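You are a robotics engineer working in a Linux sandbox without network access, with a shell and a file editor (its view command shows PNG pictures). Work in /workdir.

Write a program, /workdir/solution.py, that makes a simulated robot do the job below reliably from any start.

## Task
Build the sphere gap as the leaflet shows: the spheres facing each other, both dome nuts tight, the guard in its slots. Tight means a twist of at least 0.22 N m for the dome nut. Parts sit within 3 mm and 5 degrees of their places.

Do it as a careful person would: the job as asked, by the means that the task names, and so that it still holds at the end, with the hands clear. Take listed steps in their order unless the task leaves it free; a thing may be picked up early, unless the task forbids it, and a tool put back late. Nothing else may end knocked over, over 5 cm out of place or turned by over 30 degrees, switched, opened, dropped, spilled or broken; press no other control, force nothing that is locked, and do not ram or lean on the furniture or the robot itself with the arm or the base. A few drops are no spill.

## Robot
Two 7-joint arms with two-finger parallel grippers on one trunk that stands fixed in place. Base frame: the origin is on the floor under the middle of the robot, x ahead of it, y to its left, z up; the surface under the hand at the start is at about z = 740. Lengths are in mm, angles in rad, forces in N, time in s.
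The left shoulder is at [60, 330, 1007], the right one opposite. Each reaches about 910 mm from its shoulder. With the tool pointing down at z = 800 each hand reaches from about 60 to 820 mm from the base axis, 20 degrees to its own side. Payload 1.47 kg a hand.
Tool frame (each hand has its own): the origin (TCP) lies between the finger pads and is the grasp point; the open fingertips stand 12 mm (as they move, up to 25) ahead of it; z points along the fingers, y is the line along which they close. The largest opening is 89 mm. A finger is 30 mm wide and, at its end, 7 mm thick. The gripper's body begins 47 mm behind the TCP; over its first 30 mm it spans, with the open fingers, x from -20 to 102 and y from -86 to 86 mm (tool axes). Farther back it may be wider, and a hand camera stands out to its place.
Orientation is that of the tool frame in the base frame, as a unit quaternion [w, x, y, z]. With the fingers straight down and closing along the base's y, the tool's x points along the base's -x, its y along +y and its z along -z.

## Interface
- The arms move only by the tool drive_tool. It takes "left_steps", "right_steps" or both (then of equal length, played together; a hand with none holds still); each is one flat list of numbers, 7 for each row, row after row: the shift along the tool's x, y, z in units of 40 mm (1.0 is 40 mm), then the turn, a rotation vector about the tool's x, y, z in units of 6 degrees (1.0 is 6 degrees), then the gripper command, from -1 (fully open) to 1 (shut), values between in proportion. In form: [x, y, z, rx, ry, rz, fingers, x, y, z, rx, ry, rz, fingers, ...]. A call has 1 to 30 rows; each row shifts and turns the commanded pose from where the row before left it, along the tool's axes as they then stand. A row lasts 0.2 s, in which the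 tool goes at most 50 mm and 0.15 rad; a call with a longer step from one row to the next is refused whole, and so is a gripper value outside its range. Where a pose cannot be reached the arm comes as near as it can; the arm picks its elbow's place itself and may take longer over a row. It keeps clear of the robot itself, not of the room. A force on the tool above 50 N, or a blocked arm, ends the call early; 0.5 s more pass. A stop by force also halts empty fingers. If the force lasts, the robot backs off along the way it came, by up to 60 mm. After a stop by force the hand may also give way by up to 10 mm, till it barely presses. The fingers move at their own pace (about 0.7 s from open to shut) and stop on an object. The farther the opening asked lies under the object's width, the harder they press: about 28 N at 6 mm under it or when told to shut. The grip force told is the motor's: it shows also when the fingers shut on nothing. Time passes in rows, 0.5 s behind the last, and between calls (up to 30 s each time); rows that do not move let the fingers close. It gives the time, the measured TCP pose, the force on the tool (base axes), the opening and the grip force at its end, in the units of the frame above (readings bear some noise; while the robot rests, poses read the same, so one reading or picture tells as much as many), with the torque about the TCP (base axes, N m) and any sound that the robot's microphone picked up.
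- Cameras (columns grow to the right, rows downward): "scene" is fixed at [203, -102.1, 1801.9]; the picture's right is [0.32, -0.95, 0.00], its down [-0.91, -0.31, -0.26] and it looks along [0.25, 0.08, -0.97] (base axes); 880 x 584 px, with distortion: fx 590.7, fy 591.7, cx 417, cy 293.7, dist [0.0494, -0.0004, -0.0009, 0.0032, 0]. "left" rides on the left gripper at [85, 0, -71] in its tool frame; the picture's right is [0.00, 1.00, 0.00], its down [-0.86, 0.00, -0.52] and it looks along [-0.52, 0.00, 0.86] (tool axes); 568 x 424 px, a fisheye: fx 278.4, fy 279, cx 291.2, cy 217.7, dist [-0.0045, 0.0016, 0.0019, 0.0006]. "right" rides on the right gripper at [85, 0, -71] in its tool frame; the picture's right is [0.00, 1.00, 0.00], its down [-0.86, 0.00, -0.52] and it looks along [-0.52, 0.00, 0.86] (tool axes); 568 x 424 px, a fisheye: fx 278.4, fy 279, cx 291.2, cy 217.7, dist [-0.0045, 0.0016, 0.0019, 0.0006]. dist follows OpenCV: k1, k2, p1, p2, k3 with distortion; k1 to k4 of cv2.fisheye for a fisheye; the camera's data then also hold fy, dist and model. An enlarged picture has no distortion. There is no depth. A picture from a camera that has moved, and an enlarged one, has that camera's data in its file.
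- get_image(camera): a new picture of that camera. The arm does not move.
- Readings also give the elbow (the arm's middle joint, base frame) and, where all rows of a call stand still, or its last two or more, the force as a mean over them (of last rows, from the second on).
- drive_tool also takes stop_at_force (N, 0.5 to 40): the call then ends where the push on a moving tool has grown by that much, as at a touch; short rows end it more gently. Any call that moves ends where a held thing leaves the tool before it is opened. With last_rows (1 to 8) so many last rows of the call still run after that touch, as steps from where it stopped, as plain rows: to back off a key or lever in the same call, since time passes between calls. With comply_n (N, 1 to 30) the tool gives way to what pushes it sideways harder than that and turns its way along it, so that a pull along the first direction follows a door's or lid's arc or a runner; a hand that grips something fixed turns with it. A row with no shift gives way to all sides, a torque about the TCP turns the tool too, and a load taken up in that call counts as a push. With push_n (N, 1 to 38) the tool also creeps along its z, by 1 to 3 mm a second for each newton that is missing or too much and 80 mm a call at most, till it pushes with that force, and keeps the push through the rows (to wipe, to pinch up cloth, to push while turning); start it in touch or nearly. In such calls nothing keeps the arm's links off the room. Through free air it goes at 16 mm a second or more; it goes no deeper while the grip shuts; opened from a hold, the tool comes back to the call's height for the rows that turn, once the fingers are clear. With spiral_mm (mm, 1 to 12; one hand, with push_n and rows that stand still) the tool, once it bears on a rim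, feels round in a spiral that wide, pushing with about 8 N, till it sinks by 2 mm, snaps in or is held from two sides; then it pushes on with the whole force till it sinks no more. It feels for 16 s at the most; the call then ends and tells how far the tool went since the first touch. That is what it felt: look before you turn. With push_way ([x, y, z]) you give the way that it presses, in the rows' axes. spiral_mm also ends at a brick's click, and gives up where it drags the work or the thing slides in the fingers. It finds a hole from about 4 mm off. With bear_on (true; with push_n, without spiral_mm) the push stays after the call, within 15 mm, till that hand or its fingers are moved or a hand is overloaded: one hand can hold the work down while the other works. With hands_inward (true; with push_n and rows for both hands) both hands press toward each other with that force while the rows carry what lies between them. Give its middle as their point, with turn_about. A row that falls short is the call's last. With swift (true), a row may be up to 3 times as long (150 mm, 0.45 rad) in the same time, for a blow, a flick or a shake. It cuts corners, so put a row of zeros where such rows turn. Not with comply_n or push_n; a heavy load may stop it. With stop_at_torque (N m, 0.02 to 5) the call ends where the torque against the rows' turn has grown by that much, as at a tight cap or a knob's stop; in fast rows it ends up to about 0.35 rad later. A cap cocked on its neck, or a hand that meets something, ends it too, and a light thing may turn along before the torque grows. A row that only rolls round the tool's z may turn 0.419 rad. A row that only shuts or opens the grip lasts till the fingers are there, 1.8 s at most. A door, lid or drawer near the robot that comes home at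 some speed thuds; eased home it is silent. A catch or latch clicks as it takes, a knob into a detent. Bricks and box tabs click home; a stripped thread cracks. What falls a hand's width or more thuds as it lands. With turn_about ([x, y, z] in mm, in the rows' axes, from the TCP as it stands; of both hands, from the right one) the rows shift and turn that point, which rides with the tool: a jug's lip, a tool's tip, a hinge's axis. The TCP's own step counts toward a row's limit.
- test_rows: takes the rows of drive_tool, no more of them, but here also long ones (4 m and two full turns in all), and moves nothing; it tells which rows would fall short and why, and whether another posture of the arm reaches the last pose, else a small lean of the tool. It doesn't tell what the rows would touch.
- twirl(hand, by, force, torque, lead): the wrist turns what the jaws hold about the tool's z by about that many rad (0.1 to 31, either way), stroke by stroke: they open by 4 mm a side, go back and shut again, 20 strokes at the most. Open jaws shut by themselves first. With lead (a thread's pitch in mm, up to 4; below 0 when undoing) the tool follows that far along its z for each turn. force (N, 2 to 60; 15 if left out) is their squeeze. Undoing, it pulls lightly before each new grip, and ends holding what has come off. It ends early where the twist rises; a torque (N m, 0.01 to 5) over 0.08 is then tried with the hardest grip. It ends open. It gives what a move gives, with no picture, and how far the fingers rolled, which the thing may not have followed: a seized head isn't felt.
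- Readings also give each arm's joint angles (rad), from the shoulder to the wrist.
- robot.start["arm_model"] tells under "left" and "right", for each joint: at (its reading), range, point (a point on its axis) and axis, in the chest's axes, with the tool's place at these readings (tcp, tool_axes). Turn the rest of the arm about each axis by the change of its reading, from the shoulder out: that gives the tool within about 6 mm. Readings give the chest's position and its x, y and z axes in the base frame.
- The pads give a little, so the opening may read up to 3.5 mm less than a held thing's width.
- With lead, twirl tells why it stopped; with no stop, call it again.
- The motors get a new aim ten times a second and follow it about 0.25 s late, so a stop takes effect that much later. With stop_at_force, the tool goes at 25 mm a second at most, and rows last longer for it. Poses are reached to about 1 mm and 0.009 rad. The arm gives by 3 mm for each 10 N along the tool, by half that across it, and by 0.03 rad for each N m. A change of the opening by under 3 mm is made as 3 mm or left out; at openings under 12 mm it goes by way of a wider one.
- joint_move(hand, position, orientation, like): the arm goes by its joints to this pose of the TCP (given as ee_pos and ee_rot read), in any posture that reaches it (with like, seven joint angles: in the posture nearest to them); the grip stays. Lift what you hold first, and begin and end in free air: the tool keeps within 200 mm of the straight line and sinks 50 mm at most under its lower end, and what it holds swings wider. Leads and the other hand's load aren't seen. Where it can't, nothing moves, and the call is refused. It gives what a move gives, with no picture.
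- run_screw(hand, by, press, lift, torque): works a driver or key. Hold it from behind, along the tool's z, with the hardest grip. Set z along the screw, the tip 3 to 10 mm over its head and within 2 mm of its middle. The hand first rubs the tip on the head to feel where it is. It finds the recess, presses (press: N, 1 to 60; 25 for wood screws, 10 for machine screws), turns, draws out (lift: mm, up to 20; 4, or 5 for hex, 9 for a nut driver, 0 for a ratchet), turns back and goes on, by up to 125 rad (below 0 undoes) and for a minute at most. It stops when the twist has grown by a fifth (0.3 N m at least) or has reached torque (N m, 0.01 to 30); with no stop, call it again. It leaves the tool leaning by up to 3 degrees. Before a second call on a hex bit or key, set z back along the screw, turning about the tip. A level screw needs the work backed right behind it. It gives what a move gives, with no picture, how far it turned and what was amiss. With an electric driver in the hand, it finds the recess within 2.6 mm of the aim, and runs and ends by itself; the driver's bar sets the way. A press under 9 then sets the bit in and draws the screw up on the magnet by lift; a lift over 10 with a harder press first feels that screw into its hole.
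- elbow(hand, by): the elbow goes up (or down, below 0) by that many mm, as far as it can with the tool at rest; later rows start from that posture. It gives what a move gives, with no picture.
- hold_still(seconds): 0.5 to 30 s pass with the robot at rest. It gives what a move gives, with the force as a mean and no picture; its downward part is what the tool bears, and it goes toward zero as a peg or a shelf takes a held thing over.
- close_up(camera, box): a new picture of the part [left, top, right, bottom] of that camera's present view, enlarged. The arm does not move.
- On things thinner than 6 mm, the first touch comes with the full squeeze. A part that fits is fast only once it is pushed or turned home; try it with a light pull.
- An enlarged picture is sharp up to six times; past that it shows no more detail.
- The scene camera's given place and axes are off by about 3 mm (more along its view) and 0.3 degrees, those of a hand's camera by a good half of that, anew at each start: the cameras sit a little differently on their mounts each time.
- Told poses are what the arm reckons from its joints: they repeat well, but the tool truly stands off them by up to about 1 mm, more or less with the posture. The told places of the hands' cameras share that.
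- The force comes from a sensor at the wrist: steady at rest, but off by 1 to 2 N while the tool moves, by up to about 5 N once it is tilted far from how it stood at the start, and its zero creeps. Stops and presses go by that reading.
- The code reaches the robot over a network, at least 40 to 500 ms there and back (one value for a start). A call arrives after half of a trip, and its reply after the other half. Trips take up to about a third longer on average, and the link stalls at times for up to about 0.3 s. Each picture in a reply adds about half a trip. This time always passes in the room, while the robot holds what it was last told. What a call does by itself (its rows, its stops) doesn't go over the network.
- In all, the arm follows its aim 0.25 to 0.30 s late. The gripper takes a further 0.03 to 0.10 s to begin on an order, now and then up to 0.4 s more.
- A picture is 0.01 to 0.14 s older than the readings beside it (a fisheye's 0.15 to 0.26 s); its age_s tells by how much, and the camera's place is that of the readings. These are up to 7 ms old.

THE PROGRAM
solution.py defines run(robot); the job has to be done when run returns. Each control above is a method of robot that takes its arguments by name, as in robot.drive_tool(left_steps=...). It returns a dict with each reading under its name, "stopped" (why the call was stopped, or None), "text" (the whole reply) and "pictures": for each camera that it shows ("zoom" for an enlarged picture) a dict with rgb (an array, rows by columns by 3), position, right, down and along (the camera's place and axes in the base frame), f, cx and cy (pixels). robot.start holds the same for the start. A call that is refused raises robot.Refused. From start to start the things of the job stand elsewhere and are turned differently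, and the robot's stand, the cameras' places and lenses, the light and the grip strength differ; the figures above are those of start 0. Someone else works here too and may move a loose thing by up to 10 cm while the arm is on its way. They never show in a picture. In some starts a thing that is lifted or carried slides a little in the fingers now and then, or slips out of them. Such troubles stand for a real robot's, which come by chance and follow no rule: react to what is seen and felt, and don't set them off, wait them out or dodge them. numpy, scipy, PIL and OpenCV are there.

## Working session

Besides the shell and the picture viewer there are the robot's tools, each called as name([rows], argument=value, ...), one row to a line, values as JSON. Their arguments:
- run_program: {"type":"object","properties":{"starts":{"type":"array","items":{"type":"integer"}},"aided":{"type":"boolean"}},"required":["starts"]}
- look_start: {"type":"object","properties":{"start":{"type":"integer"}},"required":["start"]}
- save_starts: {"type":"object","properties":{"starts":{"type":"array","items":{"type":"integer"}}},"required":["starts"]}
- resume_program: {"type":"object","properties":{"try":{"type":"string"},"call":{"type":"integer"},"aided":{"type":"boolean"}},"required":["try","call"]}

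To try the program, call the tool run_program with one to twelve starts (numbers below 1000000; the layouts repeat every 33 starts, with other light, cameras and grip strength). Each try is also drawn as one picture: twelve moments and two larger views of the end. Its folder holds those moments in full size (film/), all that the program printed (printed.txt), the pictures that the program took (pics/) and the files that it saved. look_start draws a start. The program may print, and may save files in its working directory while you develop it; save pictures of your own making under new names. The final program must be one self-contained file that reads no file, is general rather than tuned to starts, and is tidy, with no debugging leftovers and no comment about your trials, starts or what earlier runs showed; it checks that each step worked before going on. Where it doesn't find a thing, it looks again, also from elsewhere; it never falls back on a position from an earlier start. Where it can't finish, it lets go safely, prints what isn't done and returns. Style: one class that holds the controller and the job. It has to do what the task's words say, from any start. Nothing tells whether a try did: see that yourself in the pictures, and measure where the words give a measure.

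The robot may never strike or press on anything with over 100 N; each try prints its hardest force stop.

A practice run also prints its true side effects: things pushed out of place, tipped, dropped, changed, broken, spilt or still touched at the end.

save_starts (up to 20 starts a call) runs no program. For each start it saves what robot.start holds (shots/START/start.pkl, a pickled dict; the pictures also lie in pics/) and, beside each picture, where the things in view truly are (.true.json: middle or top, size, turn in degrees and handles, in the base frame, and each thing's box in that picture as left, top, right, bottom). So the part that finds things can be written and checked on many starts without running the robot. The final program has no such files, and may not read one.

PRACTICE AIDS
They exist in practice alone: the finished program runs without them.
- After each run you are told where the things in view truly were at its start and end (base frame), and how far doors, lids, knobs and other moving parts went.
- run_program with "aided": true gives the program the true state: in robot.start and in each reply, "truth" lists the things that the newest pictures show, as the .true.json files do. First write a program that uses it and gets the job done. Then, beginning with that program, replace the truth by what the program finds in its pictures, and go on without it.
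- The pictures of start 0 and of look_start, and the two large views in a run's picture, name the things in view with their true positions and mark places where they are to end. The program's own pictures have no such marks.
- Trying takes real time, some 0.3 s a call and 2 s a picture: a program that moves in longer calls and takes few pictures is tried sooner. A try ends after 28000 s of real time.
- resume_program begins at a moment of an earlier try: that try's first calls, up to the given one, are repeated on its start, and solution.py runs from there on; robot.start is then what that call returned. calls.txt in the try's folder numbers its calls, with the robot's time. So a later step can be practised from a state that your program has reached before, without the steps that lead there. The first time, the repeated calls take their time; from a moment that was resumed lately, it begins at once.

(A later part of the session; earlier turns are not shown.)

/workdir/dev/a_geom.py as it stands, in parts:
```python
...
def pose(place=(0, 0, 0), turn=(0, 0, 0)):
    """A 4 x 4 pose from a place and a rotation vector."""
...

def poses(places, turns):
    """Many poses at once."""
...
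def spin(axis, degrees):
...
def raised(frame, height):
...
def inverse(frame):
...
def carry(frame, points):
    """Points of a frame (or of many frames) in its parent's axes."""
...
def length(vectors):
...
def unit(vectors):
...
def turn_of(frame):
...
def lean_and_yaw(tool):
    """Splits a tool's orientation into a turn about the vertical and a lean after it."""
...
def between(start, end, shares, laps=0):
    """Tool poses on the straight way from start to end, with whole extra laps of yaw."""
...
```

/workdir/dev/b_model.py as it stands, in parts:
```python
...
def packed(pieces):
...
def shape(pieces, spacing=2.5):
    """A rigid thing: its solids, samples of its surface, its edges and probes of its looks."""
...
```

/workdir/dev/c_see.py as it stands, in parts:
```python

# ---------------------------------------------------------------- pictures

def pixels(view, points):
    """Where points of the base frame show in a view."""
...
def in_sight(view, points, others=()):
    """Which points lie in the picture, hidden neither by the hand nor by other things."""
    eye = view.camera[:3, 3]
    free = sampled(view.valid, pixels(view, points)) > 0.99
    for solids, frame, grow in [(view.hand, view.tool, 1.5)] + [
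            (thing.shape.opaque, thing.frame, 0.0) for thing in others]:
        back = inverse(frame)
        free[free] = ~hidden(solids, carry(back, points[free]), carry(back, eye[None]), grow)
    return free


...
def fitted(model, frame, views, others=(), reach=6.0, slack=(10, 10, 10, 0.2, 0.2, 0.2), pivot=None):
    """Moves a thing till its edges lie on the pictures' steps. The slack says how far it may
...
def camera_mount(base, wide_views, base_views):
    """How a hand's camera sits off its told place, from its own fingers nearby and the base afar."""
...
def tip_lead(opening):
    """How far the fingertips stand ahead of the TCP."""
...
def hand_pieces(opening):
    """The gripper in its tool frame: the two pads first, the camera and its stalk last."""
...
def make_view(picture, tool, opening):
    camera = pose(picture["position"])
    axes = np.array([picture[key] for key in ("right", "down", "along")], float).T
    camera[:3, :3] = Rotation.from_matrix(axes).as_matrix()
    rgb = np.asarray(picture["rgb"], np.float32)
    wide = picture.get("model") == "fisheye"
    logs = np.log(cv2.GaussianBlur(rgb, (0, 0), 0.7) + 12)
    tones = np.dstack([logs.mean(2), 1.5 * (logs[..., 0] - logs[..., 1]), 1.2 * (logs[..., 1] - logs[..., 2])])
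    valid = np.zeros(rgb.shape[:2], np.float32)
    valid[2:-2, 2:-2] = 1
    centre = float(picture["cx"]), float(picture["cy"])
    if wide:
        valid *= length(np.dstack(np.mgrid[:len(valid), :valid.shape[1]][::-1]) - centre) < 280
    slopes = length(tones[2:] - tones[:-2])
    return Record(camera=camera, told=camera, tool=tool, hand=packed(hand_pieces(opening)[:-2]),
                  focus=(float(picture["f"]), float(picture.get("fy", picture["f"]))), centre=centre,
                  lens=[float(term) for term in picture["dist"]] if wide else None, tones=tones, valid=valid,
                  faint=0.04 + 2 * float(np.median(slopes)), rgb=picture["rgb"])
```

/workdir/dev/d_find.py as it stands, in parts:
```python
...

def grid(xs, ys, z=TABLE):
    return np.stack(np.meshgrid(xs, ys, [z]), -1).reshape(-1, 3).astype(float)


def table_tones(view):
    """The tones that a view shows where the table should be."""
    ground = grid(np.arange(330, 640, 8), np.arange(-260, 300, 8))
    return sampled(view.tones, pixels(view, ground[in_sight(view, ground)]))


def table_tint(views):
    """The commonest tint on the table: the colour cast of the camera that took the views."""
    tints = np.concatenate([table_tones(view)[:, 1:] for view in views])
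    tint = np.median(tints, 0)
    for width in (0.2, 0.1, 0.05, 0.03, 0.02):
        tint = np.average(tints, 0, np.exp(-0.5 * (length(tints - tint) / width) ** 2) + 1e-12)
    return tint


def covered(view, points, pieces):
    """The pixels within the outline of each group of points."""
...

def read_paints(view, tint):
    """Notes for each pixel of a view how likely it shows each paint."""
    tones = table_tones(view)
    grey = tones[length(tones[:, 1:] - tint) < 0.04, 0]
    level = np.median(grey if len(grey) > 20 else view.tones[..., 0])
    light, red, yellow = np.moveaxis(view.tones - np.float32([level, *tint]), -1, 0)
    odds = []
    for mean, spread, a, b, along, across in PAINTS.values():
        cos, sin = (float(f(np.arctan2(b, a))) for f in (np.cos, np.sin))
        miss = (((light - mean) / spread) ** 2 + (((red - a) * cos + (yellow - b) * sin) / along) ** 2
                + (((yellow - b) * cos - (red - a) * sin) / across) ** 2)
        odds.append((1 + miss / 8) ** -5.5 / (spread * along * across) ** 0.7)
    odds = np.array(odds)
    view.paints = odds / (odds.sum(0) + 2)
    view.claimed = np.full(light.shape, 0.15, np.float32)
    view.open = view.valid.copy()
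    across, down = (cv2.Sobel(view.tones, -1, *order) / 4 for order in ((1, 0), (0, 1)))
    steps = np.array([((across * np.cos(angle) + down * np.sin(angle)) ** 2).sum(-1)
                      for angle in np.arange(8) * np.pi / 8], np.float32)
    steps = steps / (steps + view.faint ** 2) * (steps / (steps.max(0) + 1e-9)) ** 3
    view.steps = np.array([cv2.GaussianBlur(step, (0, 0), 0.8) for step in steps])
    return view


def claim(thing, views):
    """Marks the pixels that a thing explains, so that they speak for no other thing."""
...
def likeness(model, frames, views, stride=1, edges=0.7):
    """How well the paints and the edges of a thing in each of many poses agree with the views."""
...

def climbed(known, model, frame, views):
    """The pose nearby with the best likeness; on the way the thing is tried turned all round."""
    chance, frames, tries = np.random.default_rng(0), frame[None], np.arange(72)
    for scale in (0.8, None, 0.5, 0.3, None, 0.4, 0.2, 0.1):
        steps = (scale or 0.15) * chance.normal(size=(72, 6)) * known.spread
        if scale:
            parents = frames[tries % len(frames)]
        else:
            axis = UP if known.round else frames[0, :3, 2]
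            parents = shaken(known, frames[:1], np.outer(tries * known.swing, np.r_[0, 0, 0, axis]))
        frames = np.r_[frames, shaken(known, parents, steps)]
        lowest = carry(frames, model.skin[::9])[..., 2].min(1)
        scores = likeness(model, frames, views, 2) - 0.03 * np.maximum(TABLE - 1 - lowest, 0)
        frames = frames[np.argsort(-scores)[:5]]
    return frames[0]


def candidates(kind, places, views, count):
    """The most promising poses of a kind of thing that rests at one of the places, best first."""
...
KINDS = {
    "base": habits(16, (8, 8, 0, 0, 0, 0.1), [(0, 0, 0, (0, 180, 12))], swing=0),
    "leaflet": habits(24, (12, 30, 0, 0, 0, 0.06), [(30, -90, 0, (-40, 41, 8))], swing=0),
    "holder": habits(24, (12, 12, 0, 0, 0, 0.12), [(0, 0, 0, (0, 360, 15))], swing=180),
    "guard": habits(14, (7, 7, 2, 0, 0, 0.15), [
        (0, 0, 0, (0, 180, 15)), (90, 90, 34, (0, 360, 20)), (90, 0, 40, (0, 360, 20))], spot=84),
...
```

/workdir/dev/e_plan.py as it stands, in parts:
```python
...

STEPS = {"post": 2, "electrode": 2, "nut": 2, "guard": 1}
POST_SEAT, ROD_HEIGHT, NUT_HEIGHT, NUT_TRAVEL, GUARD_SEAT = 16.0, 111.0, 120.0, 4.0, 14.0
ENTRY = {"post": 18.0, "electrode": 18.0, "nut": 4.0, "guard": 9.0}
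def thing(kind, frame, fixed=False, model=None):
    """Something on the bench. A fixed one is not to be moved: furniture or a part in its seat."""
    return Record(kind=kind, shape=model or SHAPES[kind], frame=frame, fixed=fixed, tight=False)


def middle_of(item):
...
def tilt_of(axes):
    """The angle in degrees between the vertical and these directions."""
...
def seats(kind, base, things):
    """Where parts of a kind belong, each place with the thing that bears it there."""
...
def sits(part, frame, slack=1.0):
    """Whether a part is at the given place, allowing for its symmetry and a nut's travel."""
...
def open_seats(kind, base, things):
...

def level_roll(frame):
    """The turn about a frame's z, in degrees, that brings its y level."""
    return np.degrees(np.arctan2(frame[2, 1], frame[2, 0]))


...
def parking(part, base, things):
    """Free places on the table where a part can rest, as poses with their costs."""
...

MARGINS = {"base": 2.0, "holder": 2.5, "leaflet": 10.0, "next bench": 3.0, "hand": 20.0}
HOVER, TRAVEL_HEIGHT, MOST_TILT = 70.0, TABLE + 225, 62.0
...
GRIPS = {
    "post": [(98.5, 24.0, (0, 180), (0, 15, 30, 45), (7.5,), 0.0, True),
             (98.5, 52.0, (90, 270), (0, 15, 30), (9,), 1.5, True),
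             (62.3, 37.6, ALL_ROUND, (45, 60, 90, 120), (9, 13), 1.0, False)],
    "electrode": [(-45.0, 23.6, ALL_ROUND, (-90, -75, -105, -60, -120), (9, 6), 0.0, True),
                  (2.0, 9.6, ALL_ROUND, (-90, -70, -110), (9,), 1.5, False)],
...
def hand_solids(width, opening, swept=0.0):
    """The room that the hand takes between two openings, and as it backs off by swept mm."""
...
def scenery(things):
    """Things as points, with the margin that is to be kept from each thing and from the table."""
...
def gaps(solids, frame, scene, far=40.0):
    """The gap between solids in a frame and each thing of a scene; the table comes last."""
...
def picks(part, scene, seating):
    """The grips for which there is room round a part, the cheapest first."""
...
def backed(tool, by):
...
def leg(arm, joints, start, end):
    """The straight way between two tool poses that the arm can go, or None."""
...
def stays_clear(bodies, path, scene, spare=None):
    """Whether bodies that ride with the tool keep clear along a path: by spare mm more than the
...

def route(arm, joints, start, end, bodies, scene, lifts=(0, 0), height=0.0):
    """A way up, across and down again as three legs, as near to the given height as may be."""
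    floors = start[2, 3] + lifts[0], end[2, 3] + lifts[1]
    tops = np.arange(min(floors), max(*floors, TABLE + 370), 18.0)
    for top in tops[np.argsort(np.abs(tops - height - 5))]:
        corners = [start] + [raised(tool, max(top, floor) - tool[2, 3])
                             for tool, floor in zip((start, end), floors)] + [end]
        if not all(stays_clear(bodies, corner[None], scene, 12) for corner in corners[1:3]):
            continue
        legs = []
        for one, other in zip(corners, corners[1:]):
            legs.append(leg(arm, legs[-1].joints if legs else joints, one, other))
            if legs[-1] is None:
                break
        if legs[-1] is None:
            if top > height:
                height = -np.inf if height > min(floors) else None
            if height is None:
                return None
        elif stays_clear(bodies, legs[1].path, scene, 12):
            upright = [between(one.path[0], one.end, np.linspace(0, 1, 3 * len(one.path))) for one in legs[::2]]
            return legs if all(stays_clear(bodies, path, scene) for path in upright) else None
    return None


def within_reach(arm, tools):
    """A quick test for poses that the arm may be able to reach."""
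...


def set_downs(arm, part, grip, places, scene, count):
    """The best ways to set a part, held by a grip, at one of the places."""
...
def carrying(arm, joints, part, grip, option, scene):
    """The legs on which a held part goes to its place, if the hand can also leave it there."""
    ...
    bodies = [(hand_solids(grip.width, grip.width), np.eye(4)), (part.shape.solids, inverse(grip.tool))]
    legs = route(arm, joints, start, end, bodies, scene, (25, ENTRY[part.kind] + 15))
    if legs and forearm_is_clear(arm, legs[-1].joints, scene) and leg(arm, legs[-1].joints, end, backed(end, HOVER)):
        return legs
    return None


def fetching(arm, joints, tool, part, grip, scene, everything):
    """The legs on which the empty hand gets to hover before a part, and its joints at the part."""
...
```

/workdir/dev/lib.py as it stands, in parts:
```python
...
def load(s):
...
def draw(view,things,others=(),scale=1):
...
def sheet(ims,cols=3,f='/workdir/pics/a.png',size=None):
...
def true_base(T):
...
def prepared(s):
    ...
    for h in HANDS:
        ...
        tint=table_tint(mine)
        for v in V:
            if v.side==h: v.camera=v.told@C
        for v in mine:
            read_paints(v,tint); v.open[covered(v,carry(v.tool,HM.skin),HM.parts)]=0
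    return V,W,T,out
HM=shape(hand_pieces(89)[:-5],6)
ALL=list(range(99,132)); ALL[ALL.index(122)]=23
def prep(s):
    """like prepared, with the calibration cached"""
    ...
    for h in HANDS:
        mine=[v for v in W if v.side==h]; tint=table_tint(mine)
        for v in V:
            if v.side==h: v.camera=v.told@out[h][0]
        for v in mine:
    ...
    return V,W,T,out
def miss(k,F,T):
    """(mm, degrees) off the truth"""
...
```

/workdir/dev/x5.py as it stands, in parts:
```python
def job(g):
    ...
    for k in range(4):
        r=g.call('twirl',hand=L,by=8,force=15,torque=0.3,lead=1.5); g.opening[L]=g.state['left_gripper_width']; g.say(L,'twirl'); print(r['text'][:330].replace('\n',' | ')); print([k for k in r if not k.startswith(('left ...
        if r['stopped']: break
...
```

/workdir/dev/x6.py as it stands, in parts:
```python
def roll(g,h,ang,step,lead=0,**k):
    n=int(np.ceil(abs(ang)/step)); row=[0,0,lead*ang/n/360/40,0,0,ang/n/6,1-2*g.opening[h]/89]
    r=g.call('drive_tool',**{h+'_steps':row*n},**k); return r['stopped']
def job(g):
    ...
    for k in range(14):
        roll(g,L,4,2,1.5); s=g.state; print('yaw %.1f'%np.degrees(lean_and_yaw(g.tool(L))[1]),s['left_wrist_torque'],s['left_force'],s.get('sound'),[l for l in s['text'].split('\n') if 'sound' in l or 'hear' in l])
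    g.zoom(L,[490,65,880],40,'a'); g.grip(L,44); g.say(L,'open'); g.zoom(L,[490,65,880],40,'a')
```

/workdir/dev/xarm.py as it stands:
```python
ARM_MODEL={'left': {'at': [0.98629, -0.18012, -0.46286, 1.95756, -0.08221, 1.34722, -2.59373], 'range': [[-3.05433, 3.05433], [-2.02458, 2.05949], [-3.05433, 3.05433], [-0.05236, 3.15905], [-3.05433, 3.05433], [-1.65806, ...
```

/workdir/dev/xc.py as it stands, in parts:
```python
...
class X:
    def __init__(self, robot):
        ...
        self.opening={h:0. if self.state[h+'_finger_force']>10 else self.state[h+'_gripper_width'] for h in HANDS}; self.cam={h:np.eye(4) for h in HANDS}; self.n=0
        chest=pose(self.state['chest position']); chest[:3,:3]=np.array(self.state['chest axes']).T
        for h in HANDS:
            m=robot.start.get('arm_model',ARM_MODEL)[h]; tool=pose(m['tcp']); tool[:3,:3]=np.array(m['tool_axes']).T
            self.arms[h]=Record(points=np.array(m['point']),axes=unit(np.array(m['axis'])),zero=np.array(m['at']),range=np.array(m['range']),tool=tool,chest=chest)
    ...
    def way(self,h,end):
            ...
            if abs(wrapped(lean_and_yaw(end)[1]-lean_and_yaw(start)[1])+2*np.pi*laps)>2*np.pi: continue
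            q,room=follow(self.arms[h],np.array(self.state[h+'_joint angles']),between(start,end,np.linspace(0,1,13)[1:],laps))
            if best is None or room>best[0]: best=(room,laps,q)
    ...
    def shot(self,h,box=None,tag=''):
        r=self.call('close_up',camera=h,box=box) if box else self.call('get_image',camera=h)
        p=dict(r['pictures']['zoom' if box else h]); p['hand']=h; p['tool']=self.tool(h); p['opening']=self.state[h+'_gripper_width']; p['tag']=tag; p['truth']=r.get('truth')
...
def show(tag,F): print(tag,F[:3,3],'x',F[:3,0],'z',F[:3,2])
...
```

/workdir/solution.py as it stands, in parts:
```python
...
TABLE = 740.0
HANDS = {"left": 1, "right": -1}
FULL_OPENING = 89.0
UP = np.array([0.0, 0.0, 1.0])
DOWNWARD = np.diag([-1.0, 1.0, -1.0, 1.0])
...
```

```bash
cd /workdir/dev && python3 - <<'EOF'
e=open('e_plan.py').read()
old=e[e.index('def route('):e.index('def within_reach(')]
new='''def route(arm, joints, start, end, bodies, scene, lifts=(0, 0), height=0.0):
    """A way up, across and down again as three legs, as near to the given height as may be."""
    floors, too_high = (start[2, 3] + lifts[0], end[2, 3] + lifts[1]), [np.inf]
    tops = np.arange(min(floors), max(*floors, TABLE + 370), 18.0)
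    for top in tops[np.argsort(np.abs(tops - height - 9))]:
        corners = [raised(tool, max(top, floor) - tool[2, 3]) for tool, floor in zip((start, end), floors)]
        if top > min(too_high) or len(too_high) > 3 or not stays_clear(bodies, corners, scene, 10):
            continue
        legs = [Record(joints=joints, end=start)]
        for corner in corners + [end]:
            legs.append(legs[-1] and leg(arm, legs[-1].joints, legs[-1].end, corner))
        if not legs[-1]:
            too_high.append(top)
        elif stays_clear(bodies, legs[2].path, scene, 10):
            upright = [between(one.path[0], one.end, np.linspace(0, 1, 2 * len(one.path))) for one in legs[1::2]]
            return legs[1:] if all(stays_clear(bodies, path, scene) for path in upright) else None
    return None


'''
e=e.replace(old,new)
e=e.replace("(25, ENTRY[part.kind] + 15)","(25, ENTRY[part.kind] + 22)")
e+='''

def resting_pose(hand, base, arm, ahead=-150, aside=340, yaw=294):
    """A pose high over the bench, from the base's middle; the right hand mirrors the left."""
    shoulder, side = carry(arm.chest, arm.points[:1])[0, :2], HANDS[hand]
    way = base[:2] + (ahead, side * aside) - shoulder
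    place = shoulder + unit(way) * np.clip(length(way), 260, 590)
    return pose((*place, TABLE + 335)) @ spin("z", side * yaw) @ DOWNWARD
'''
open('e_plan.py','w').write(e)

d=open('d_find.py').read()
d=d.replace("view.paints = odds / (odds.sum(0) + 2)","view.paints = np.float16(odds / (odds.sum(0) + 2))")
d=d.replace("view.steps = np.array([cv2.GaussianBlur(step, (0, 0), 0.8) for step in steps])","view.steps = np.float16([cv2.GaussianBlur(step, (0, 0), 0.8) for step in steps])")
d=d.replace("    view.open = view.valid.copy()\n","    view.open = view.valid * ~covered(view, carry(view.tool, HAND.skin), HAND.parts)\n")
d=d.replace("def grid(xs","HAND = shape(hand_pieces(FULL_OPENING)[:-5], 6)\n\n\ndef grid(xs")
open('d_find.py','w').write(d)
EOF
cat > f_job.py <<'EOF'


# ---------------------------------------------------------------- the robot and its job

SURVEY = ((-110, 170, 15), (-60, 190, 100), (50, 160, 185), (-20, 260, 275))
FIRM_TWIST, LEAST_TWIST, PITCH = 0.33, 0.26, 1.5


class SphereGapBuilder:
    """Drives the robot through the job. A step that goes wrong raises RuntimeError, upon which
    the hands are freed, the bench is looked at anew and the work goes on from what is found."""

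    def __init__(self, robot):
        self.robot, self.state = robot, dict(robot.start)
        chest = pose(self.state["chest position"])
        chest[:3, :3] = np.transpose(self.state["chest axes"])
        self.arms = {}
        for hand in HANDS:
            model = self.state["arm_model"][hand]
            tool = pose(model["tcp"])
            tool[:3, :3] = np.transpose(model["tool_axes"])
            self.arms[hand] = Record(points=np.array(model["point"]), axes=unit(np.array(model["axis"])), chest=chest,
                                     zero=np.array(model["at"]), range=np.array(model["range"]), tool=tool)
        self.opening = dict.fromkeys(HANDS, FULL_OPENING)
        self.mounts, self.lenses = {}, {}
        self.base, self.things, self.views, self.load = None, [], [], None

    # ------------------------------------------------------------ controller

    def call(self, name, **arguments):
        try:
            reply = getattr(self.robot, name)(**arguments)
        except self.robot.Refused as refusal:
            raise RuntimeError(f"{name} was refused: {refusal}") from refusal
        self.state.update(reply)
        return reply

    def tool(self, hand):
        w, x, y, z = self.state[hand + "_ee_rot"]
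        return pose(self.state[hand + "_ee_pos"], Rotation.from_quat([x, y, z, w]).as_rotvec())

    def joints(self, hand):
        return np.array(self.state[hand + "_joint angles"])

    def width(self, hand):
        return float(self.state[hand + "_gripper_width"])

    def drive(self, rows, **options):
        """Plays rows of shifts (mm) and turns (degrees) for each hand. Gives why they were stopped."""
        rows = {hand + "_steps": np.c_[np.array(steps) / (40, 40, 40, 6, 6, 6),
                                       np.full(len(steps), 1 - 2 * self.opening[hand] / FULL_OPENING)]
                for hand, steps in rows.items()}
        for first in range(0, max(map(len, rows.values())), 30):
            chunk = {name: steps[first:first + 30].ravel().tolist() for name, steps in rows.items()}
            stopped = self.call("drive_tool", **chunk, **options)["stopped"]
            if stopped:
                return stopped
        return None

    def glide(self, goals, step=45.0, turn=8.0, **options):
        """Moves hands straight to their goals, by at most step mm and turn degrees a row."""
        def rows(hand, count):
            path = between(self.tool(hand), goals[hand], np.linspace(0, 1, count + 1), laps[hand])
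            steps = inverse(path[:-1]) @ path[1:]
            return np.c_[steps[:, :3, 3], Rotation.from_matrix(steps[:, :3, :3]).as_rotvec(degrees=True)]

        laps = {hand: getattr(leg(self.arms[hand], self.joints(hand), self.tool(hand), goal), "laps", 0)
                for hand, goal in goals.items()}
        needed = max((length(rows(hand, 40).reshape(-1, 2, 3)) / (step, turn)).max() for hand in goals)
        return self.drive({hand: rows(hand, 1 + int(40 * needed)) for hand in goals}, **options)

    def move(self, hand, goal, step=45.0, turn=8.0, exact=False, **options):
        """A move through free air; nothing may stop it."""
        for _ in range(3 if exact else 1):
            miss = inverse(self.tool(hand)) @ goal
            if length(miss[:3, 3]) < 0.2 and length(turn_of(miss)) < 0.003:
                return
            stopped = self.glide({hand: goal}, step, turn, **options)
            if stopped:
                raise RuntimeError(f"the {hand} hand was stopped: {stopped}")
        if length(self.tool(hand)[:3, 3] - goal[:3, 3]) > 8:
            raise RuntimeError(f"the {hand} hand fell short of its goal")

    def set_fingers(self, hand, opening):
        self.opening[hand] = min(opening, FULL_OPENING)
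        self.drive({hand: np.zeros((2, 6))})

    def look(self, hand, point=None, radius=0.0):
        """A view from a hand's camera: the whole one, or enlarged round a point if that is in it."""
        if point is None:
            picture = self.call("get_image", camera=hand)["pictures"][hand]
        else:
            lens = self.lenses[hand]
            lens.camera = self.tool(hand) @ lens.offset
            middle = pixels(lens, point[None])[0]
            half = max(40.0, lens.focus[0] * np.arctan(radius / length(point - lens.camera[:3, 3])))
            box = np.clip([middle - half, middle + half], 0, lens.size).astype(int)
            if np.ptp(box, axis=0).min() < half:
                return None
            picture = self.call("close_up", camera=hand, box=box.ravel().tolist())["pictures"]["zoom"]
        view = make_view(picture, self.tool(hand), self.width(hand))
        view.camera, view.side = view.told @ self.mounts.get(hand, np.eye(4)), hand
        if point is None:
            self.lenses[hand] = Record(focus=view.focus, centre=view.centre, lens=view.lens,
                                       size=view.valid.shape[::-1], offset=inverse(view.tool) @ view.told)
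        return view

    # ------------------------------------------------------------ knowing the bench

    def hand_body(self, hand):
        """A hand as a thing that hides others and has to be kept clear of."""
        return thing("hand", self.tool(hand), True, Record(opaque=packed(hand_pieces(self.width(hand))), cloud=HAND.cloud))

    def others(self, *left_out):
        return [item for item in self.things if not any(item is one for one in left_out)]

    def scene(self, hand, *left_out):
        return scenery(self.others(*left_out) + [thing("next bench", self.base.frame, True)]
                       + [self.hand_body(other) for other in HANDS if other != hand])

    def tour(self, middle, stations, zoom=False):
        """Takes both hands through poses round a middle. Gives the whole and the enlarged views."""
        wide, close = [], []
        for number, station in enumerate(stations):
            stopped = self.glide({hand: resting_pose(hand, middle, self.arms[hand], *station) for hand in HANDS})
            if stopped:
                raise RuntimeError(f"the hands were stopped: {stopped}")
            wide += [self.look(hand) for hand in HANDS]
            if zoom and number % 2 == 0:
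                close += [self.look(hand, middle + 20 * UP, 135) for hand in HANDS]
        return wide, [view for view in close if view]

    def find_base(self):
        """Finds the base, and from it how the cameras sit. Gives the views of the tour round it."""
        places, middle = grid(np.arange(300, 760, 16), np.arange(-320, 321, 16)), np.array([510.0, 0.0, TABLE])
        views, _ = self.tour(middle, ((-110, 200, 20),))
        for stations in (((-30, 170, 60),), SURVEY[1:]):
            views += self.tour(middle, stations)[0]
            frames = candidates("base", places, painted(views, middle), 3)
            if likeness(SHAPES["base"], frames[:1], views)[0] > 0.4:
                break
        middle = frames[0, :3, 3]
        views, close = self.tour(middle, SURVEY, zoom=True)
        frames = candidates("base", places, painted(views, middle), 3)
        if likeness(SHAPES["base"], frames[:1], views)[0] < 0.35:
            raise RuntimeError("the base is not to be found")
        frame = fitted(SHAPES["base"], frames[0], views, (), 6, (8, 8, 0.1, 1e-3, 1e-3, 0.1))[0]
        frame = frame @ spin("z", 180 * (frame[1, 0] < 0))
        found = []
        for hand in HANDS:
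            mine = [[view for view in group if view.side == hand] for group in (views, close)]
            self.mounts[hand], seen = camera_mount(frame, *mine)
            found.append(inverse(frame) @ seen)
            for view in mine[0]:
                view.camera = view.told @ self.mounts[hand]
        shift, turn = np.mean([(off[:3, 3], turn_of(off)) for off in found], 0)
        self.base = thing("base", frame @ pose(shift * (1, 1, 0), turn * UP), True)
        return views

    def survey(self):
        """Looks at the whole bench from all round and finds each thing on it."""
        views = self.tour(self.base.frame[:3, 3], SURVEY)[0] if self.base else self.find_base()
        self.glide({hand: resting_pose(hand, self.base.frame[:3, 3], self.arms[hand]) for hand in HANDS})
        self.things = things_in(painted(views, self.base.frame[:3, 3]), self.base, self.things)
        for view in views:
            view.paints = view.steps = None
        self.views = views
        for part in self.things:
            if not part.fixed and part.kind != "electrode" and tilt_of(part.frame[:3, 2]) > 8:
                part.views = self.close_ups(part, HANDS)
                part.frame = studied(part, views, self.others(part))

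    def close_ups(self, part, hands):
        views = [self.look(hand, middle_of(part), length(part.shape.half) + 14) for hand in hands]
        return [view for view in views if view]

    def views_against(self, bearer, part, hand):
        """Both hands' views of a part, each set right by the bearer that it shows too."""
        views = []
        point = (middle_of(part) + part.frame[:3, 3]) / 2
        for eye in HANDS:
            view = self.look(eye, point, max(55.0, length(part.shape.half) + 10))
            if view:
                view.screens = [self.hand_body(hand)] if eye != hand else []
                seen, met = fitted(bearer.shape, bearer.frame, [view], self.others(bearer), 4,
                                   (2, 2, 0.2, 1e-3, 1e-3, 1e-3), pose(point))
                if met > 0.3:
                    shift = bearer.frame @ inverse(seen)
                    view.camera, view.tool = shift @ view.camera, shift @ view.tool
                    views.append(view)
        return views

    # ------------------------------------------------------------ choosing the next move

    def plan(self, part, places, seating, *ignored):
        """The best way for either hand to take a part to one of the places, or None."""
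        options = []
        for hand, arm in self.arms.items():
            mine = [place for place in places if self.on_side(hand, place.frame[:3, 3])]
            if not mine or not self.on_side(hand, middle_of(part)):
                continue
            scene, best = self.scene(hand, part, *ignored), np.inf
            across = max(-HANDS[hand] * (middle_of(part) - self.base.frame[:3, 3])[1], 0) / 100
            for grip in [grip for grip in picks(part, scene, seating) if within_reach(arm, part.frame @ grip.tool)][:40]:
                for option in set_downs(arm, part, grip, mine, scene, 8 if grip.cost < best else 3)[:4]:
                    best = min(best, grip.cost + option.cost)
                    options.append(Record(hand=hand, part=part, grip=grip, option=option, scene=scene, seating=seating,
                                          cost=grip.cost + option.cost + across))
        fetched = {}
        for plan in sorted(options, key=lambda plan: plan.cost)[:120]:
            arm, key = self.arms[plan.hand], id(plan.grip)
            if key not in fetched:
                fetched[key] = fetching(arm, self.joints(plan.hand), self.tool(plan.hand), part, plan.grip,
                                        plan.scene, self.scene(plan.hand, *ignored))
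            plan.legs, joints = fetched[key]
            if plan.legs and carrying(arm, joints, part, plan.grip, plan.option, plan.scene):
                return plan
        return None

    def on_side(self, hand, point):
        return HANDS[hand] * (point - self.base.frame[:3, 3])[1] > -125

    def plan_aside(self, part):
        return self.plan(part, parking(part, self.base, self.things), False)

    def gets_stranded(self, part):
        """Whether the parts that go in before it would leave no good grip on a part."""
        built = [item for item in self.things if item.fixed]
        for kind in ("post", "electrode"):
            built += [thing(kind, seat.frame, True) for seat in open_seats(kind, self.base, built)]
        scene = scenery(built)
        lift = raised(part.frame, 0) @ np.eye(4), part.frame
        if not stays_clear([(part.shape.solids, np.eye(4))], poses(np.outer(range(0, 160, 8), UP), (0, 0, 0)) @ part.frame, scene):
            return True
        touching = gaps(part.shape.solids, part.frame, scene)[len(built) - 4:-1].min() < 4
        return touching or min([grip.cost for grip in picks(part, scene, True)], default=np.inf) > 7

    def next_plan(self, kind):
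        """What to move next in order to get a part of this kind into its seat."""
        places = open_seats(kind, self.base, self.things)
        if not places:
            return None

        def nearness(item, points):
            return length(carry(item.frame, item.shape.cloud)[:, None, :2] - np.array(points)[:, :2]).min()

        targets = [place.frame[:3, 3] for place in places]
        loose = sorted((item for item in self.things if not item.fixed), key=lambda item: nearness(item, targets))
        wanted = [item for item in loose if item.kind == kind]
        for item in loose:
            if kind == "post" != item.kind and nearness(item, targets) < 100 and self.gets_stranded(item):
                plan = self.plan_aside(item)
                if plan:
                    return plan
        for part in wanted:
            plan = self.plan(part, places, True)
            if plan:
                return plan
        for part in wanted:
            plan = kind != "electrode" and tilt_of(part.frame[:3, 2]) > 20 and self.plan_aside(part)
            if plan:
                return plan
        for part in wanted:
            for item in sorted(loose, key=lambda item: nearness(item, targets + [middle_of(part)]))[:4]:
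                plan = (item is part or self.plan(part, places, True, item)) and self.plan_aside(item)
                if plan:
                    return plan
        return None

    # ------------------------------------------------------------ handling

    def confirm(self, hand, part, reach):
        """Looks at a part from close by. Gives how far it was from where it was thought to be."""
        fresh, before = self.close_ups(part, [hand]), part.frame
        part.views = part.views[-2:] + fresh
        others, pivot = self.others(part), pose(middle_of(part))
        part.frame, _ = fitted(part.shape, before, part.views + self.views * (len(part.views) < 2), others,
                               reach, (3, 3, 2, 0.04, 0.04, 0.1), pivot)
        if fitted(part.shape, part.frame, fresh, others, 2, (1, 1, 1, 0.01, 0.01, 0.01), pivot)[1] < 0.3:
            raise RuntimeError(f"the {part.kind} is not where it was")
        return length(carry(part.frame, part.shape.cloud) - carry(before, part.shape.cloud)).max()

    def pick(self, plan):
        """Takes hold of the plan's part. Gives False if a close look calls for a new plan."""
        hand, part, grip = plan.hand, plan.part, plan.grip
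        self.opening[hand] = grip.opening
        for way in plan.legs:
            self.move(hand, way.end)
        if self.confirm(hand, part, 6) > 6:
            return False
        goal = part.frame @ grip.tool
        self.move(hand, backed(goal, 35), 20)
        self.move(hand, goal, 5, stop_at_force=6)
        self.confirm(hand, part, 4)
        self.move(hand, part.frame @ grip.tool, 5, exact=True)
        self.set_fingers(hand, 0)
        if not -4 < self.width(hand) - grip.width < 2.5:
            self.set_fingers(hand, grip.opening)
            raise RuntimeError(f"the fingers did not close on the {part.kind}")
        part.views = []
        self.load = Record(hand=hand, part=part, grip=Record(**{**vars(grip), "tool": inverse(part.frame) @ self.tool(hand)}))
        return True

    def carry_to(self, option):
        """Lifts the load and takes it over its place."""
        hand, part, grip = self.load.hand, self.load.part, self.load.grip
        part.frame = self.tool(hand) @ inverse(grip.tool)
        legs = carrying(self.arms[hand], self.joints(hand), part, grip, option, self.scene(hand, part))
        if not legs:
            raise RuntimeError(f"there is no way for the {part.kind}")
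        self.move(hand, legs[0].end, 15)
        self.move(hand, legs[1].end, 25, 6)

    def sight_load(self, bearer):
        """Measures how the load sits in the fingers, against the bearer if there is one."""
        hand, part, grip = self.load.hand, self.load.part, self.load.grip
        part.frame, tool = self.tool(hand) @ inverse(grip.tool), self.tool(hand)
        if abs(self.width(hand) - grip.width) > 5:
            raise RuntimeError(f"the {part.kind} has left the fingers")
        views = self.views_against(bearer, part, hand) if bearer else self.close_ups(part, HANDS)
        pivot = tool @ pose(UP * (tip_lead(grip.width) - grip.depth))
        frame, met = fitted(part.shape, part.frame, views, self.others(part), 7, (5, 2, 5, 0.015, 0.15, 0.03), pivot)
        if met < 0.3:
            raise RuntimeError(f"the {part.kind} is not to be made out in the fingers")
        change = length(carry(frame, part.shape.cloud) - carry(part.frame, part.shape.cloud)).max()
        part.frame, grip.tool = frame, inverse(frame) @ tool
        return change

    def lower(self, frame, height, force):
        """Lowers the load from a height over a pose till it bears. Gives how far above it is then."""
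        hand, part, grip = self.load.hand, self.load.part, self.load.grip
        goal = frame @ grip.tool
        self.move(hand, raised(goal, height), 12, 4, exact=True)
        self.glide({hand: raised(goal, -5)}, 1.5, stop_at_force=force)
        part.frame = self.tool(hand) @ inverse(grip.tool)
        return self.tool(hand)[2, 3] - goal[2, 3]

    def insert(self, option):
        """Puts the load into its seat, feeling round if it catches on the rim."""
        hand, part, grip = self.load.hand, self.load.part, self.load.grip
        entry, bearer = ENTRY[part.kind], option.place.bearer
        self.sight_load(bearer)
        over = option.frame @ grip.tool
        self.move(hand, raised(over, max(self.tool(hand)[2, 3] - over[2, 3], entry + 10)), 12, 4)
        shifts = [(0, 0)] * 2 + [(size * np.cos(way), size * np.sin(way)) for size, count in ((1.0, 4), (2.0, 8))
                                 for way in np.arange(count) * 2 * np.pi / count]
        for number, shift in enumerate(shifts):
            self.move(hand, raised(option.frame @ grip.tool, entry + 6), 12, 4, exact=True)
            if number in (0, 1, 6):
                self.sight_load(bearer)
            if self.lower(pose((*shift, 0)) @ option.frame, entry + 4, 5 if part.kind == "electrode" else 7) < 2.2:
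                return
            self.move(hand, raised(self.tool(hand), entry + 6 - (part.frame[2, 3] - option.frame[2, 3])), 8)
        raise RuntimeError(f"the {part.kind} does not go into its seat")

    def put_down(self, option):
        self.sight_load(None)
        if self.lower(option.frame, 10, 3) > 6:
            raise RuntimeError(f"the {self.load.part.kind} does not get down to the table")

    def let_go(self):
        hand, self.load = self.load.hand, None
        self.set_fingers(hand, self.width(hand) + 12)
        self.move(hand, backed(self.tool(hand), HOVER), 15)

    def withdraw(self, hand):
        """Takes an empty hand to its place of rest."""
        tool, rest = self.tool(hand), resting_pose(hand, self.base.frame[:3, 3], self.arms[hand])
        legs = route(self.arms[hand], self.joints(hand), tool, rest, [(hand_solids(self.opening[hand], FULL_OPENING), np.eye(4))],
                     self.scene(hand), height=TRAVEL_HEIGHT)
        self.glide({hand: legs[0].end if legs else raised(tool, max(TRAVEL_HEIGHT - tool[2, 3], 0))})
        self.opening[hand] = FULL_OPENING
        self.move(hand, rest)

    def check_seated(self, hand, part, place):
        views = self.views_against(place.bearer, part, hand)
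        frame, met = fitted(part.shape, part.frame, views, self.others(part), 4, (2, 2, 2, 0.03, 0.03, 0.05))
        part.frame = frame
        part.fixed = met > 0.3 and sits(part, place.frame)
        if not part.fixed:
            raise RuntimeError(f"the {part.kind} is not in its seat")

    def carry_out(self, plan):
        hand, part = plan.hand, plan.part
        if not self.pick(plan):
            return self.withdraw(hand)
        self.carry_to(plan.option)
        if plan.seating:
            self.insert(plan.option)
            self.let_go()
            self.check_seated(hand, part, plan.option.place)
        else:
            self.put_down(plan.option)
            self.let_go()
            part.views = self.close_ups(part, HANDS)
            self.confirm(hand, part, 8)
        return self.withdraw(hand)

    # ------------------------------------------------------------ tightening

    def twist(self, hand):
        """The torque with which the hand tightens."""
        return float(self.state[hand + "_wrist_torque"][2])

    def roll(self, hand, degrees, step, lead=0.0, **options):
        count = int(np.ceil(abs(degrees) / step))
        return self.drive({hand: [(0, 0, lead * degrees / count / 360, 0, 0, degrees / count)] * count}, **options)

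    def tighten(self, nut):
        """Runs a nut down its stud, stroke by stroke, and pulls it tight."""
        hand = "left" if (nut.frame[:3, 3] - self.base.frame[:3, 3])[1] > 0 else "right"
        arm, width = self.arms[hand], GRIPS["nut"][0][1]
        way = nut.frame[:3, 3] - carry(arm.chest, arm.points[:1])[0]
        seat = TABLE + POST_SEAT + NUT_HEIGHT - NUT_TRAVEL

        def station(turned, height):
            place = (*nut.frame[:2, 3], seat + 9 + tip_lead(width) + height)
            return pose(place) @ spin("z", np.degrees(np.arctan2(way[1], way[0])) + 315 - turned) @ DOWNWARD

        self.opening[hand], views = width + 11, []
        legs = route(arm, self.joints(hand), self.tool(hand), station(110, 40),
                     [(hand_solids(width, FULL_OPENING), np.eye(4))], self.scene(hand), height=TRAVEL_HEIGHT)
        if not legs:
            raise RuntimeError("there is no way to the nut")
        for goal in [way.end for way in legs] + [station(0, 30)]:
            self.move(hand, goal)
            if goal[2, 3] < seat + 80:
                views += self.close_ups(nut, [hand])
        kept = nut.frame
        nut.frame, met = fitted(nut.shape, kept, views, self.others(nut), 4, (2, 2, 2, 0.01, 0.01, 0.01))
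        if met < 0.3:
            raise RuntimeError("the nut is not on its stud")
        for _ in range(8):
            self.move(hand, station(0, 0), 5, exact=True, stop_at_force=8)
            free = self.twist(hand)
            self.set_fingers(hand, 0)
            if abs(self.width(hand) - width) > 4:
                self.set_fingers(hand, width + 11)
                raise RuntimeError("the fingers did not close on the nut")
            if self.roll(hand, 255, 12, PITCH, stop_at_torque=0.1):
                nut.tight = self.pull_tight(hand, free)
            self.set_fingers(hand, width + 11)
            if nut.tight:
                break
            turned = np.degrees(lean_and_yaw(station(0, 0))[1] - lean_and_yaw(self.tool(hand))[1]) % 360
            self.roll(hand, -turned * (turned < 330), 22)
        nut.frame = kept
        self.move(hand, backed(self.tool(hand), HOVER), 15)
        self.withdraw(hand)
        if not nut.tight:
            raise RuntimeError("the nut does not come tight")

    def pull_tight(self, hand, free):
        """Turns on by small steps till the twist is firm, then eases the post back in its socket."""
        most = 0.0
        for _ in range(12):
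            most = max(most, self.twist(hand) - free)
            if most > FIRM_TWIST:
                break
            self.roll(hand, 1.2, 1.2, PITCH)
        for _ in range(12):
            if self.twist(hand) - free < 0.03:
                break
            self.roll(hand, -1, 1)
        self.roll(hand, -1.5, 1.5)
        return most > LEAST_TWIST

    # ------------------------------------------------------------ the job

    def still_to_do(self):
        """The first step that is not done, or None."""
        for kind, count in STEPS.items():
            seated = [part for part in self.things if part.kind == kind and part.fixed]
            if kind == "nut" and not all(nut.tight for nut in seated):
                return "tighten"
            if len(seated) < count:
                return kind
        return None

    def work(self):
        """Does the steps that are left, in their order."""
        for _ in range(24):
            step = self.still_to_do()
            if step is None:
                return
            if step == "tighten":
                self.tighten(next(part for part in self.things if part.kind == "nut" and part.fixed and not part.tight))
                continue
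            plan = self.next_plan(step)
            if plan is None:
                raise RuntimeError(f"no {step} can be brought to its seat")
            self.carry_out(plan)

    def free_hands(self):
        """After a mishap: sets down what is still held and takes both hands out of the way."""
        if self.load and abs(self.width(self.load.hand) - self.load.grip.width) < 5:
            hand, part, grip = self.load.hand, self.load.part, self.load.grip
            part.frame = self.tool(hand) @ inverse(grip.tool)
            scene = self.scene(hand, part)
            options = set_downs(self.arms[hand], part, grip, parking(part, self.base, self.things), scene, 60)
            for option in options:
                if carrying(self.arms[hand], self.joints(hand), part, grip, option, scene):
                    self.carry_to(option)
                    self.lower(option.frame, 20, 3)
                    break
            else:
                self.glide({hand: raised(self.tool(hand), TABLE - self.tool(hand)[2, 3])}, 4, stop_at_force=3)
        if self.load:
            self.let_go()
        for hand in HANDS:
            if self.base:
                self.withdraw(hand)

    def build(self):
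        for _ in range(10):
            try:
                self.free_hands()
                self.survey()
                if self.still_to_do() is None:
                    print("The sphere gap is built.")
                    return
                self.work()
            except RuntimeError as trouble:
                print(f"Looking again, since {trouble}.")
        print(f"Not finished: the step '{self.still_to_do()}' and those after it are not done.")


def run(robot):
    SphereGapBuilder(robot).build()
EOF
cat >> d_find.py <<'EOF'


def painted(views, middle):
    for hand in HANDS:
        mine = [view for view in views if view.side == hand]
        tint = table_tint(mine, middle)
        for view in mine:
            read_paints(view, tint, middle)
    return views
EOF
python3 - <<'EOF'
d=open('/workdir/dev/d_find.py').read()
d=d.replace("def table_tones(view):","def table_tones(view, middle):").replace("ground = grid(np.arange(330, 640, 8), np.arange(-260, 300, 8))","ground = grid(middle[0] + np.arange(-180, 130, 8), middle[1] + np.arange(-280, 281, 8))")
d=d.replace("def table_tint(views):","def table_tint(views, middle):").replace("table_tones(view)[:, 1:]","table_tones(view, middle)[:, 1:]").replace("def read_paints(view, tint):","def read_paints(view, tint, middle):").replace("tones = table_tones(view)\n","tones = table_tones(view, middle)\n")
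d=d.replace("for step in steps])\n    return view\n","for step in steps])\n")
open('/workdir/dev/d_find.py','w').write(d)
e=open('/workdir/dev/e_plan.py').read()
e=e.replace("fixed=fixed, tight=False)","fixed=fixed, tight=False, views=[])")
e=e.replace('''def level_roll(frame):''','''def things_in(views, base, before):
    """All things that the views show. Parts in their seats keep what was known of them before."""
    things = [base]
    claim(base, views)
    for kind in ("leaflet", "holder", "guard", "post", "electrode", "nut"):
        model, known, count = SHAPES[kind], KINDS[kind], STEPS.get(kind, 1)
        places = carry(base.frame, grid(np.arange(-370, 341, known.step), np.arange(-290, 221, known.step), 0))
        homes = [seat.frame for seat in seats(kind, base, things)] if kind in STEPS else []
        frames = list(candidates(kind, places, views, 2 * count + 1)) + [
            climbed(known, model, frame, views, 0.3) for frame in homes + [old.frame for old in before if old.kind == kind]]
        for _ in range(count):
            scores = likeness(model, np.array(frames), views)
            if scores.max() < 0.27:
                break
            item = thing(kind, frames.pop(scores.argmax()), kind not in STEPS)
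            item.frame, _ = fitted(model, item.frame, views, things, 5,
                                   known.spread + (0, 0, 0.3, 0.002, 0.002, 0.002), pose(middle_of(item)))
            item.fixed = item.fixed or any(sits(item, home) for home in homes)
            same = [old for old in before if old.kind == kind and old.fixed and item.fixed and sits(item, old.frame)]
            things.append(same[0] if same else item)
            claim(things[-1], views)
    return things


def studied(part, wide_views, others):
    """The pose of a part that is not upright, tried in its enlarged views with all rolls."""
    slack, pivot = (5, 5, 5, 0.15, 0.15, 0.15), pose(middle_of(part))
    trials = [fitted(part.shape, part.frame @ spin("z", roll), part.views, others, 7, slack, pivot)
              for roll in range(0, 1 if KINDS[part.kind].round else 180, 20)]
    frame = max(trials, key=lambda trial: trial[1])[0]
    return fitted(part.shape, frame, part.views + wide_views, others, 3, slack, pivot)[0]


def level_roll(frame):''')
open('/workdir/dev/e_plan.py','w').write(e)
d=open('/workdir/dev/d_find.py').read()
d=d.replace("def climbed(known, model, frame, views):","def climbed(known, model, frame, views, boldness=1.0):").replace("steps = (scale or 0.15) * chance","steps = (scale or 0.15) * boldness * chance")
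open('/workdir/dev/d_find.py','w').write(d)
c=open('/workdir/dev/c_see.py').read()
c=c.replace("(thing.shape.opaque, thing.frame, 0.0) for thing in others]","(item.shape.opaque, item.frame, 0.0) for item in [*others, *view.screens]]").replace("faint=0.04","screens=[], faint=0.04")
open('/workdir/dev/c_see.py','w').write(c)
l=open('/workdir/dev/lib.py').read()
old=l[l.index("        mine=[v for v in W if v.side==h]; tint=table_tint(mine)\n        for v in V:\n            if v.side==h: v.camera=v.told@out"):l.index("def miss(")]
l=l.replace(old,'''        for v in V:
            if v.side==h: v.camera=v.told@out[h][0]
    painted(W,B[:3,3])
    return V,W,T,out
''')
open('/workdir/dev/lib.py','w').write(l)
EOF
cat > t9.py <<'EOF'
from lib import *
ims=[]
for s in (99,108,117,121,123,130):
    V,W,T,cal=prep(s); base=thing('base',true_base(T),True); t0=time.time(); things=things_in(W,base,[]); t1=time.time()
    for p in things:
        if p.kind=='post' and tilt_of(p.frame[:3,2])>8:
            Z=[v for v in V if v.tag=='electrode post' and length(pixels(v,middle_of(p)[None])[0]-np.array(v.valid.shape[::-1])/2)<90]
            o=[t for t in things if t is not p]; F0=p.frame; out=[]
            for pair in (Z[:2],Z[1:],Z[::2]):
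                p.views=pair; F=studied(p,W,o); out.append(np.round(miss('post',F,T)))
            print(s,len(things),'%.0fs'%(t1-t0),np.round(miss('post',F0,T)),*out,'%.1fs'%((time.time()-t1)/3))
            ims+=[draw(v,[(p.shape,F)],o) for v in Z[:2]]
sheet(ims,4,size=300)
EOF
python3 t9.py
```

```text
99 10 13s [3. 2.] [0. 0.] [1. 1.] [1. 0.] 0.6s
108 10 13s [ 3. 24.] [3. 3.] [3. 2.] [3. 3.] 0.9s
117 10 13s [ 7. 10.] [1. 1.] [ 5. 11.] [ 7. 14.] 0.8s
121 10 14s [3. 0.] [2. 0.] [3. 0.] [2. 1.] 0.9s
123 10 13s [1. 2.] [2. 1.] [1. 0.] [2. 0.] 0.9s
130 10 13s [ 2. 23.] [1. 3.] [1. 8.] [1. 3.] 0.9s
```

View /workdir/pics/a.png

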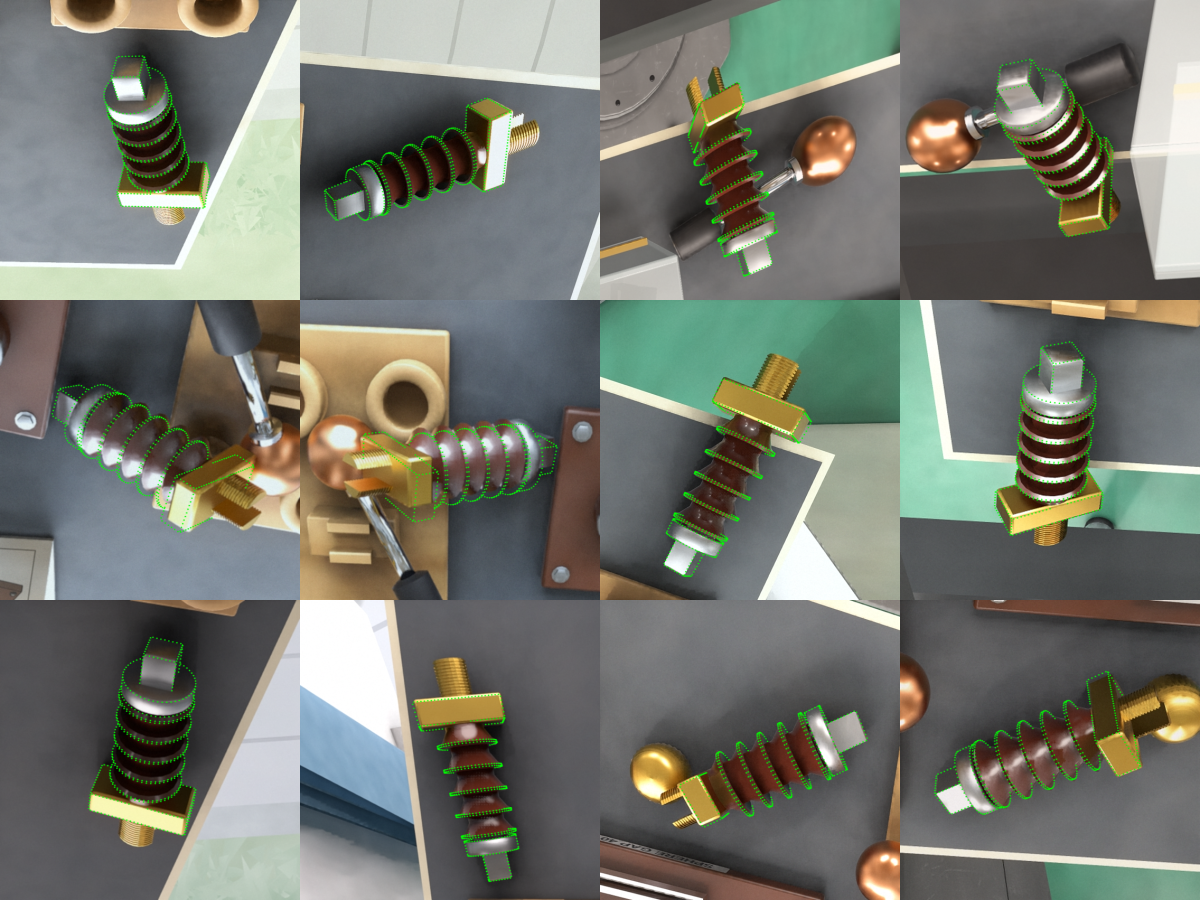

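```bash
cd /workdir/dev && python3 - <<'EOF'
e=open('e_plan.py').read()
e=e.replace('''    trials = [fitted(part.shape, part.frame @ spin("z", roll), part.views, others, 7, slack, pivot)
              for roll in range(0, 1 if KINDS[part.kind].round else 180, 20)]
''','''    trials = [fitted(part.shape, part.frame @ pose(UP * along) @ spin("z", roll), part.views, others, 7, slack, pivot)
              for roll in range(0, 1 if KINDS[part.kind].round else 180, 20) for along in (-7, 0, 7)]
''')
open('e_plan.py','w').write(e)
f=open('f_job.py').read()
old=f[f.index("        built = [item for item in self.things if item.fixed]"):f.index("    def next_plan(")]
new='''        built = [item for item in self.things if item.fixed and item.kind == "post"]
        for kind in ("post", "electrode"):
            built += [thing(kind, seat.frame, True) for seat in open_seats(kind, self.base, built)]
        scene = scenery(built)
        if any(gaps(part.shape.solids, raised(part.frame, lift), scene)[:-1].min() < 5 for lift in range(0, 150, 8)):
            return True
        scene = scenery(built + [item for item in self.things if item.kind not in STEPS])
        return min([grip.cost for grip in picks(part, scene, True)], default=np.inf) > 7

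'''
f=f.replace(old,new)
open('f_job.py','w').write(f)
EOF
cat > t10.py <<'EOF'
from lib import *
exec(open('/workdir/dev/xarm.py').read())
args=sys.argv[1:]
SS=ALL[int(args[0][1])::2] if args[0][0]=='p' else [int(a) for a in args]
class Fake(SphereGapBuilder):
    def __init__(s,found):
        st={'chest position':[0,0,1007],'chest axes':np.eye(3),'arm_model':ARM_MODEL,'left_gripper_width':89,'right_gripper_width':89}
        super().__init__(Record(start=st)); s.q={h:s.arms[h].zero for h in HANDS}
        s.T={h:s.arms[h].chest@s.arms[h].tool for h in HANDS}
        s.things=[thing(k,F@spin('z',180*(k=='base' and F[1,0]<0)),k not in STEPS) for k,F in found]; s.base=s.things[0]
        for st in SURVEY+((-150,340,294),):
            for h in HANDS:
                G=resting_pose(h,s.base.frame[:3,3],s.arms[h],*st); l=leg(s.arms[h],s.q[h],s.T[h],G)
                if l is None: print('survey leg fails',h,st); continue
                s.q[h],s.T[h]=l.joints,G
    def tool(s,h): return s.T[h]
    def joints(s,h): return s.q[h]
for s in SS:
    g=Fake(pickle.load(open(f'cache/found{s}.pkl','rb'))); out=f'{s} '; t0=time.time()
    for n in range(14):
        k=g.still_to_do()
        if k is None: break
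        p=g.next_plan(k)
        if p is None: out+=f'NO PLAN {k}'; break
        t1=tilt_of(-(p.part.frame@p.grip.tool)[:3,2]); t2=tilt_of(-(p.option.frame@p.grip.tool)[:3,2])
        out+=('' if p.seating else '*')+f'{p.part.kind[0]}{p.hand[0].upper()}{p.cost:.0f}'+(f'({t1:.0f}/{t2:.0f})' if max(t1,t2)>13 else '')+(f'w{p.grip.width:.0f}' if p.grip.width!=GRIPS[p.part.kind][0][1] else '')+' '
        p.part.frame=p.option.frame; p.part.fixed=p.seating; p.part.tight=True
    print(out,'%.0fs'%(time.time()-t0),flush=True)
EOF
time python3 t10.py 101 99 131
```

```text
101 *pL6 *pR4 *pR4 *pR4 *pR4 *pR4 *pR4 *pR4 *pR4 *pR4 *pR4 *pR4 *pR4 *pR4  321s
Still running in the background as job /tmp/bash_jobs.1000/16b47fc841db (pid 4685).
```

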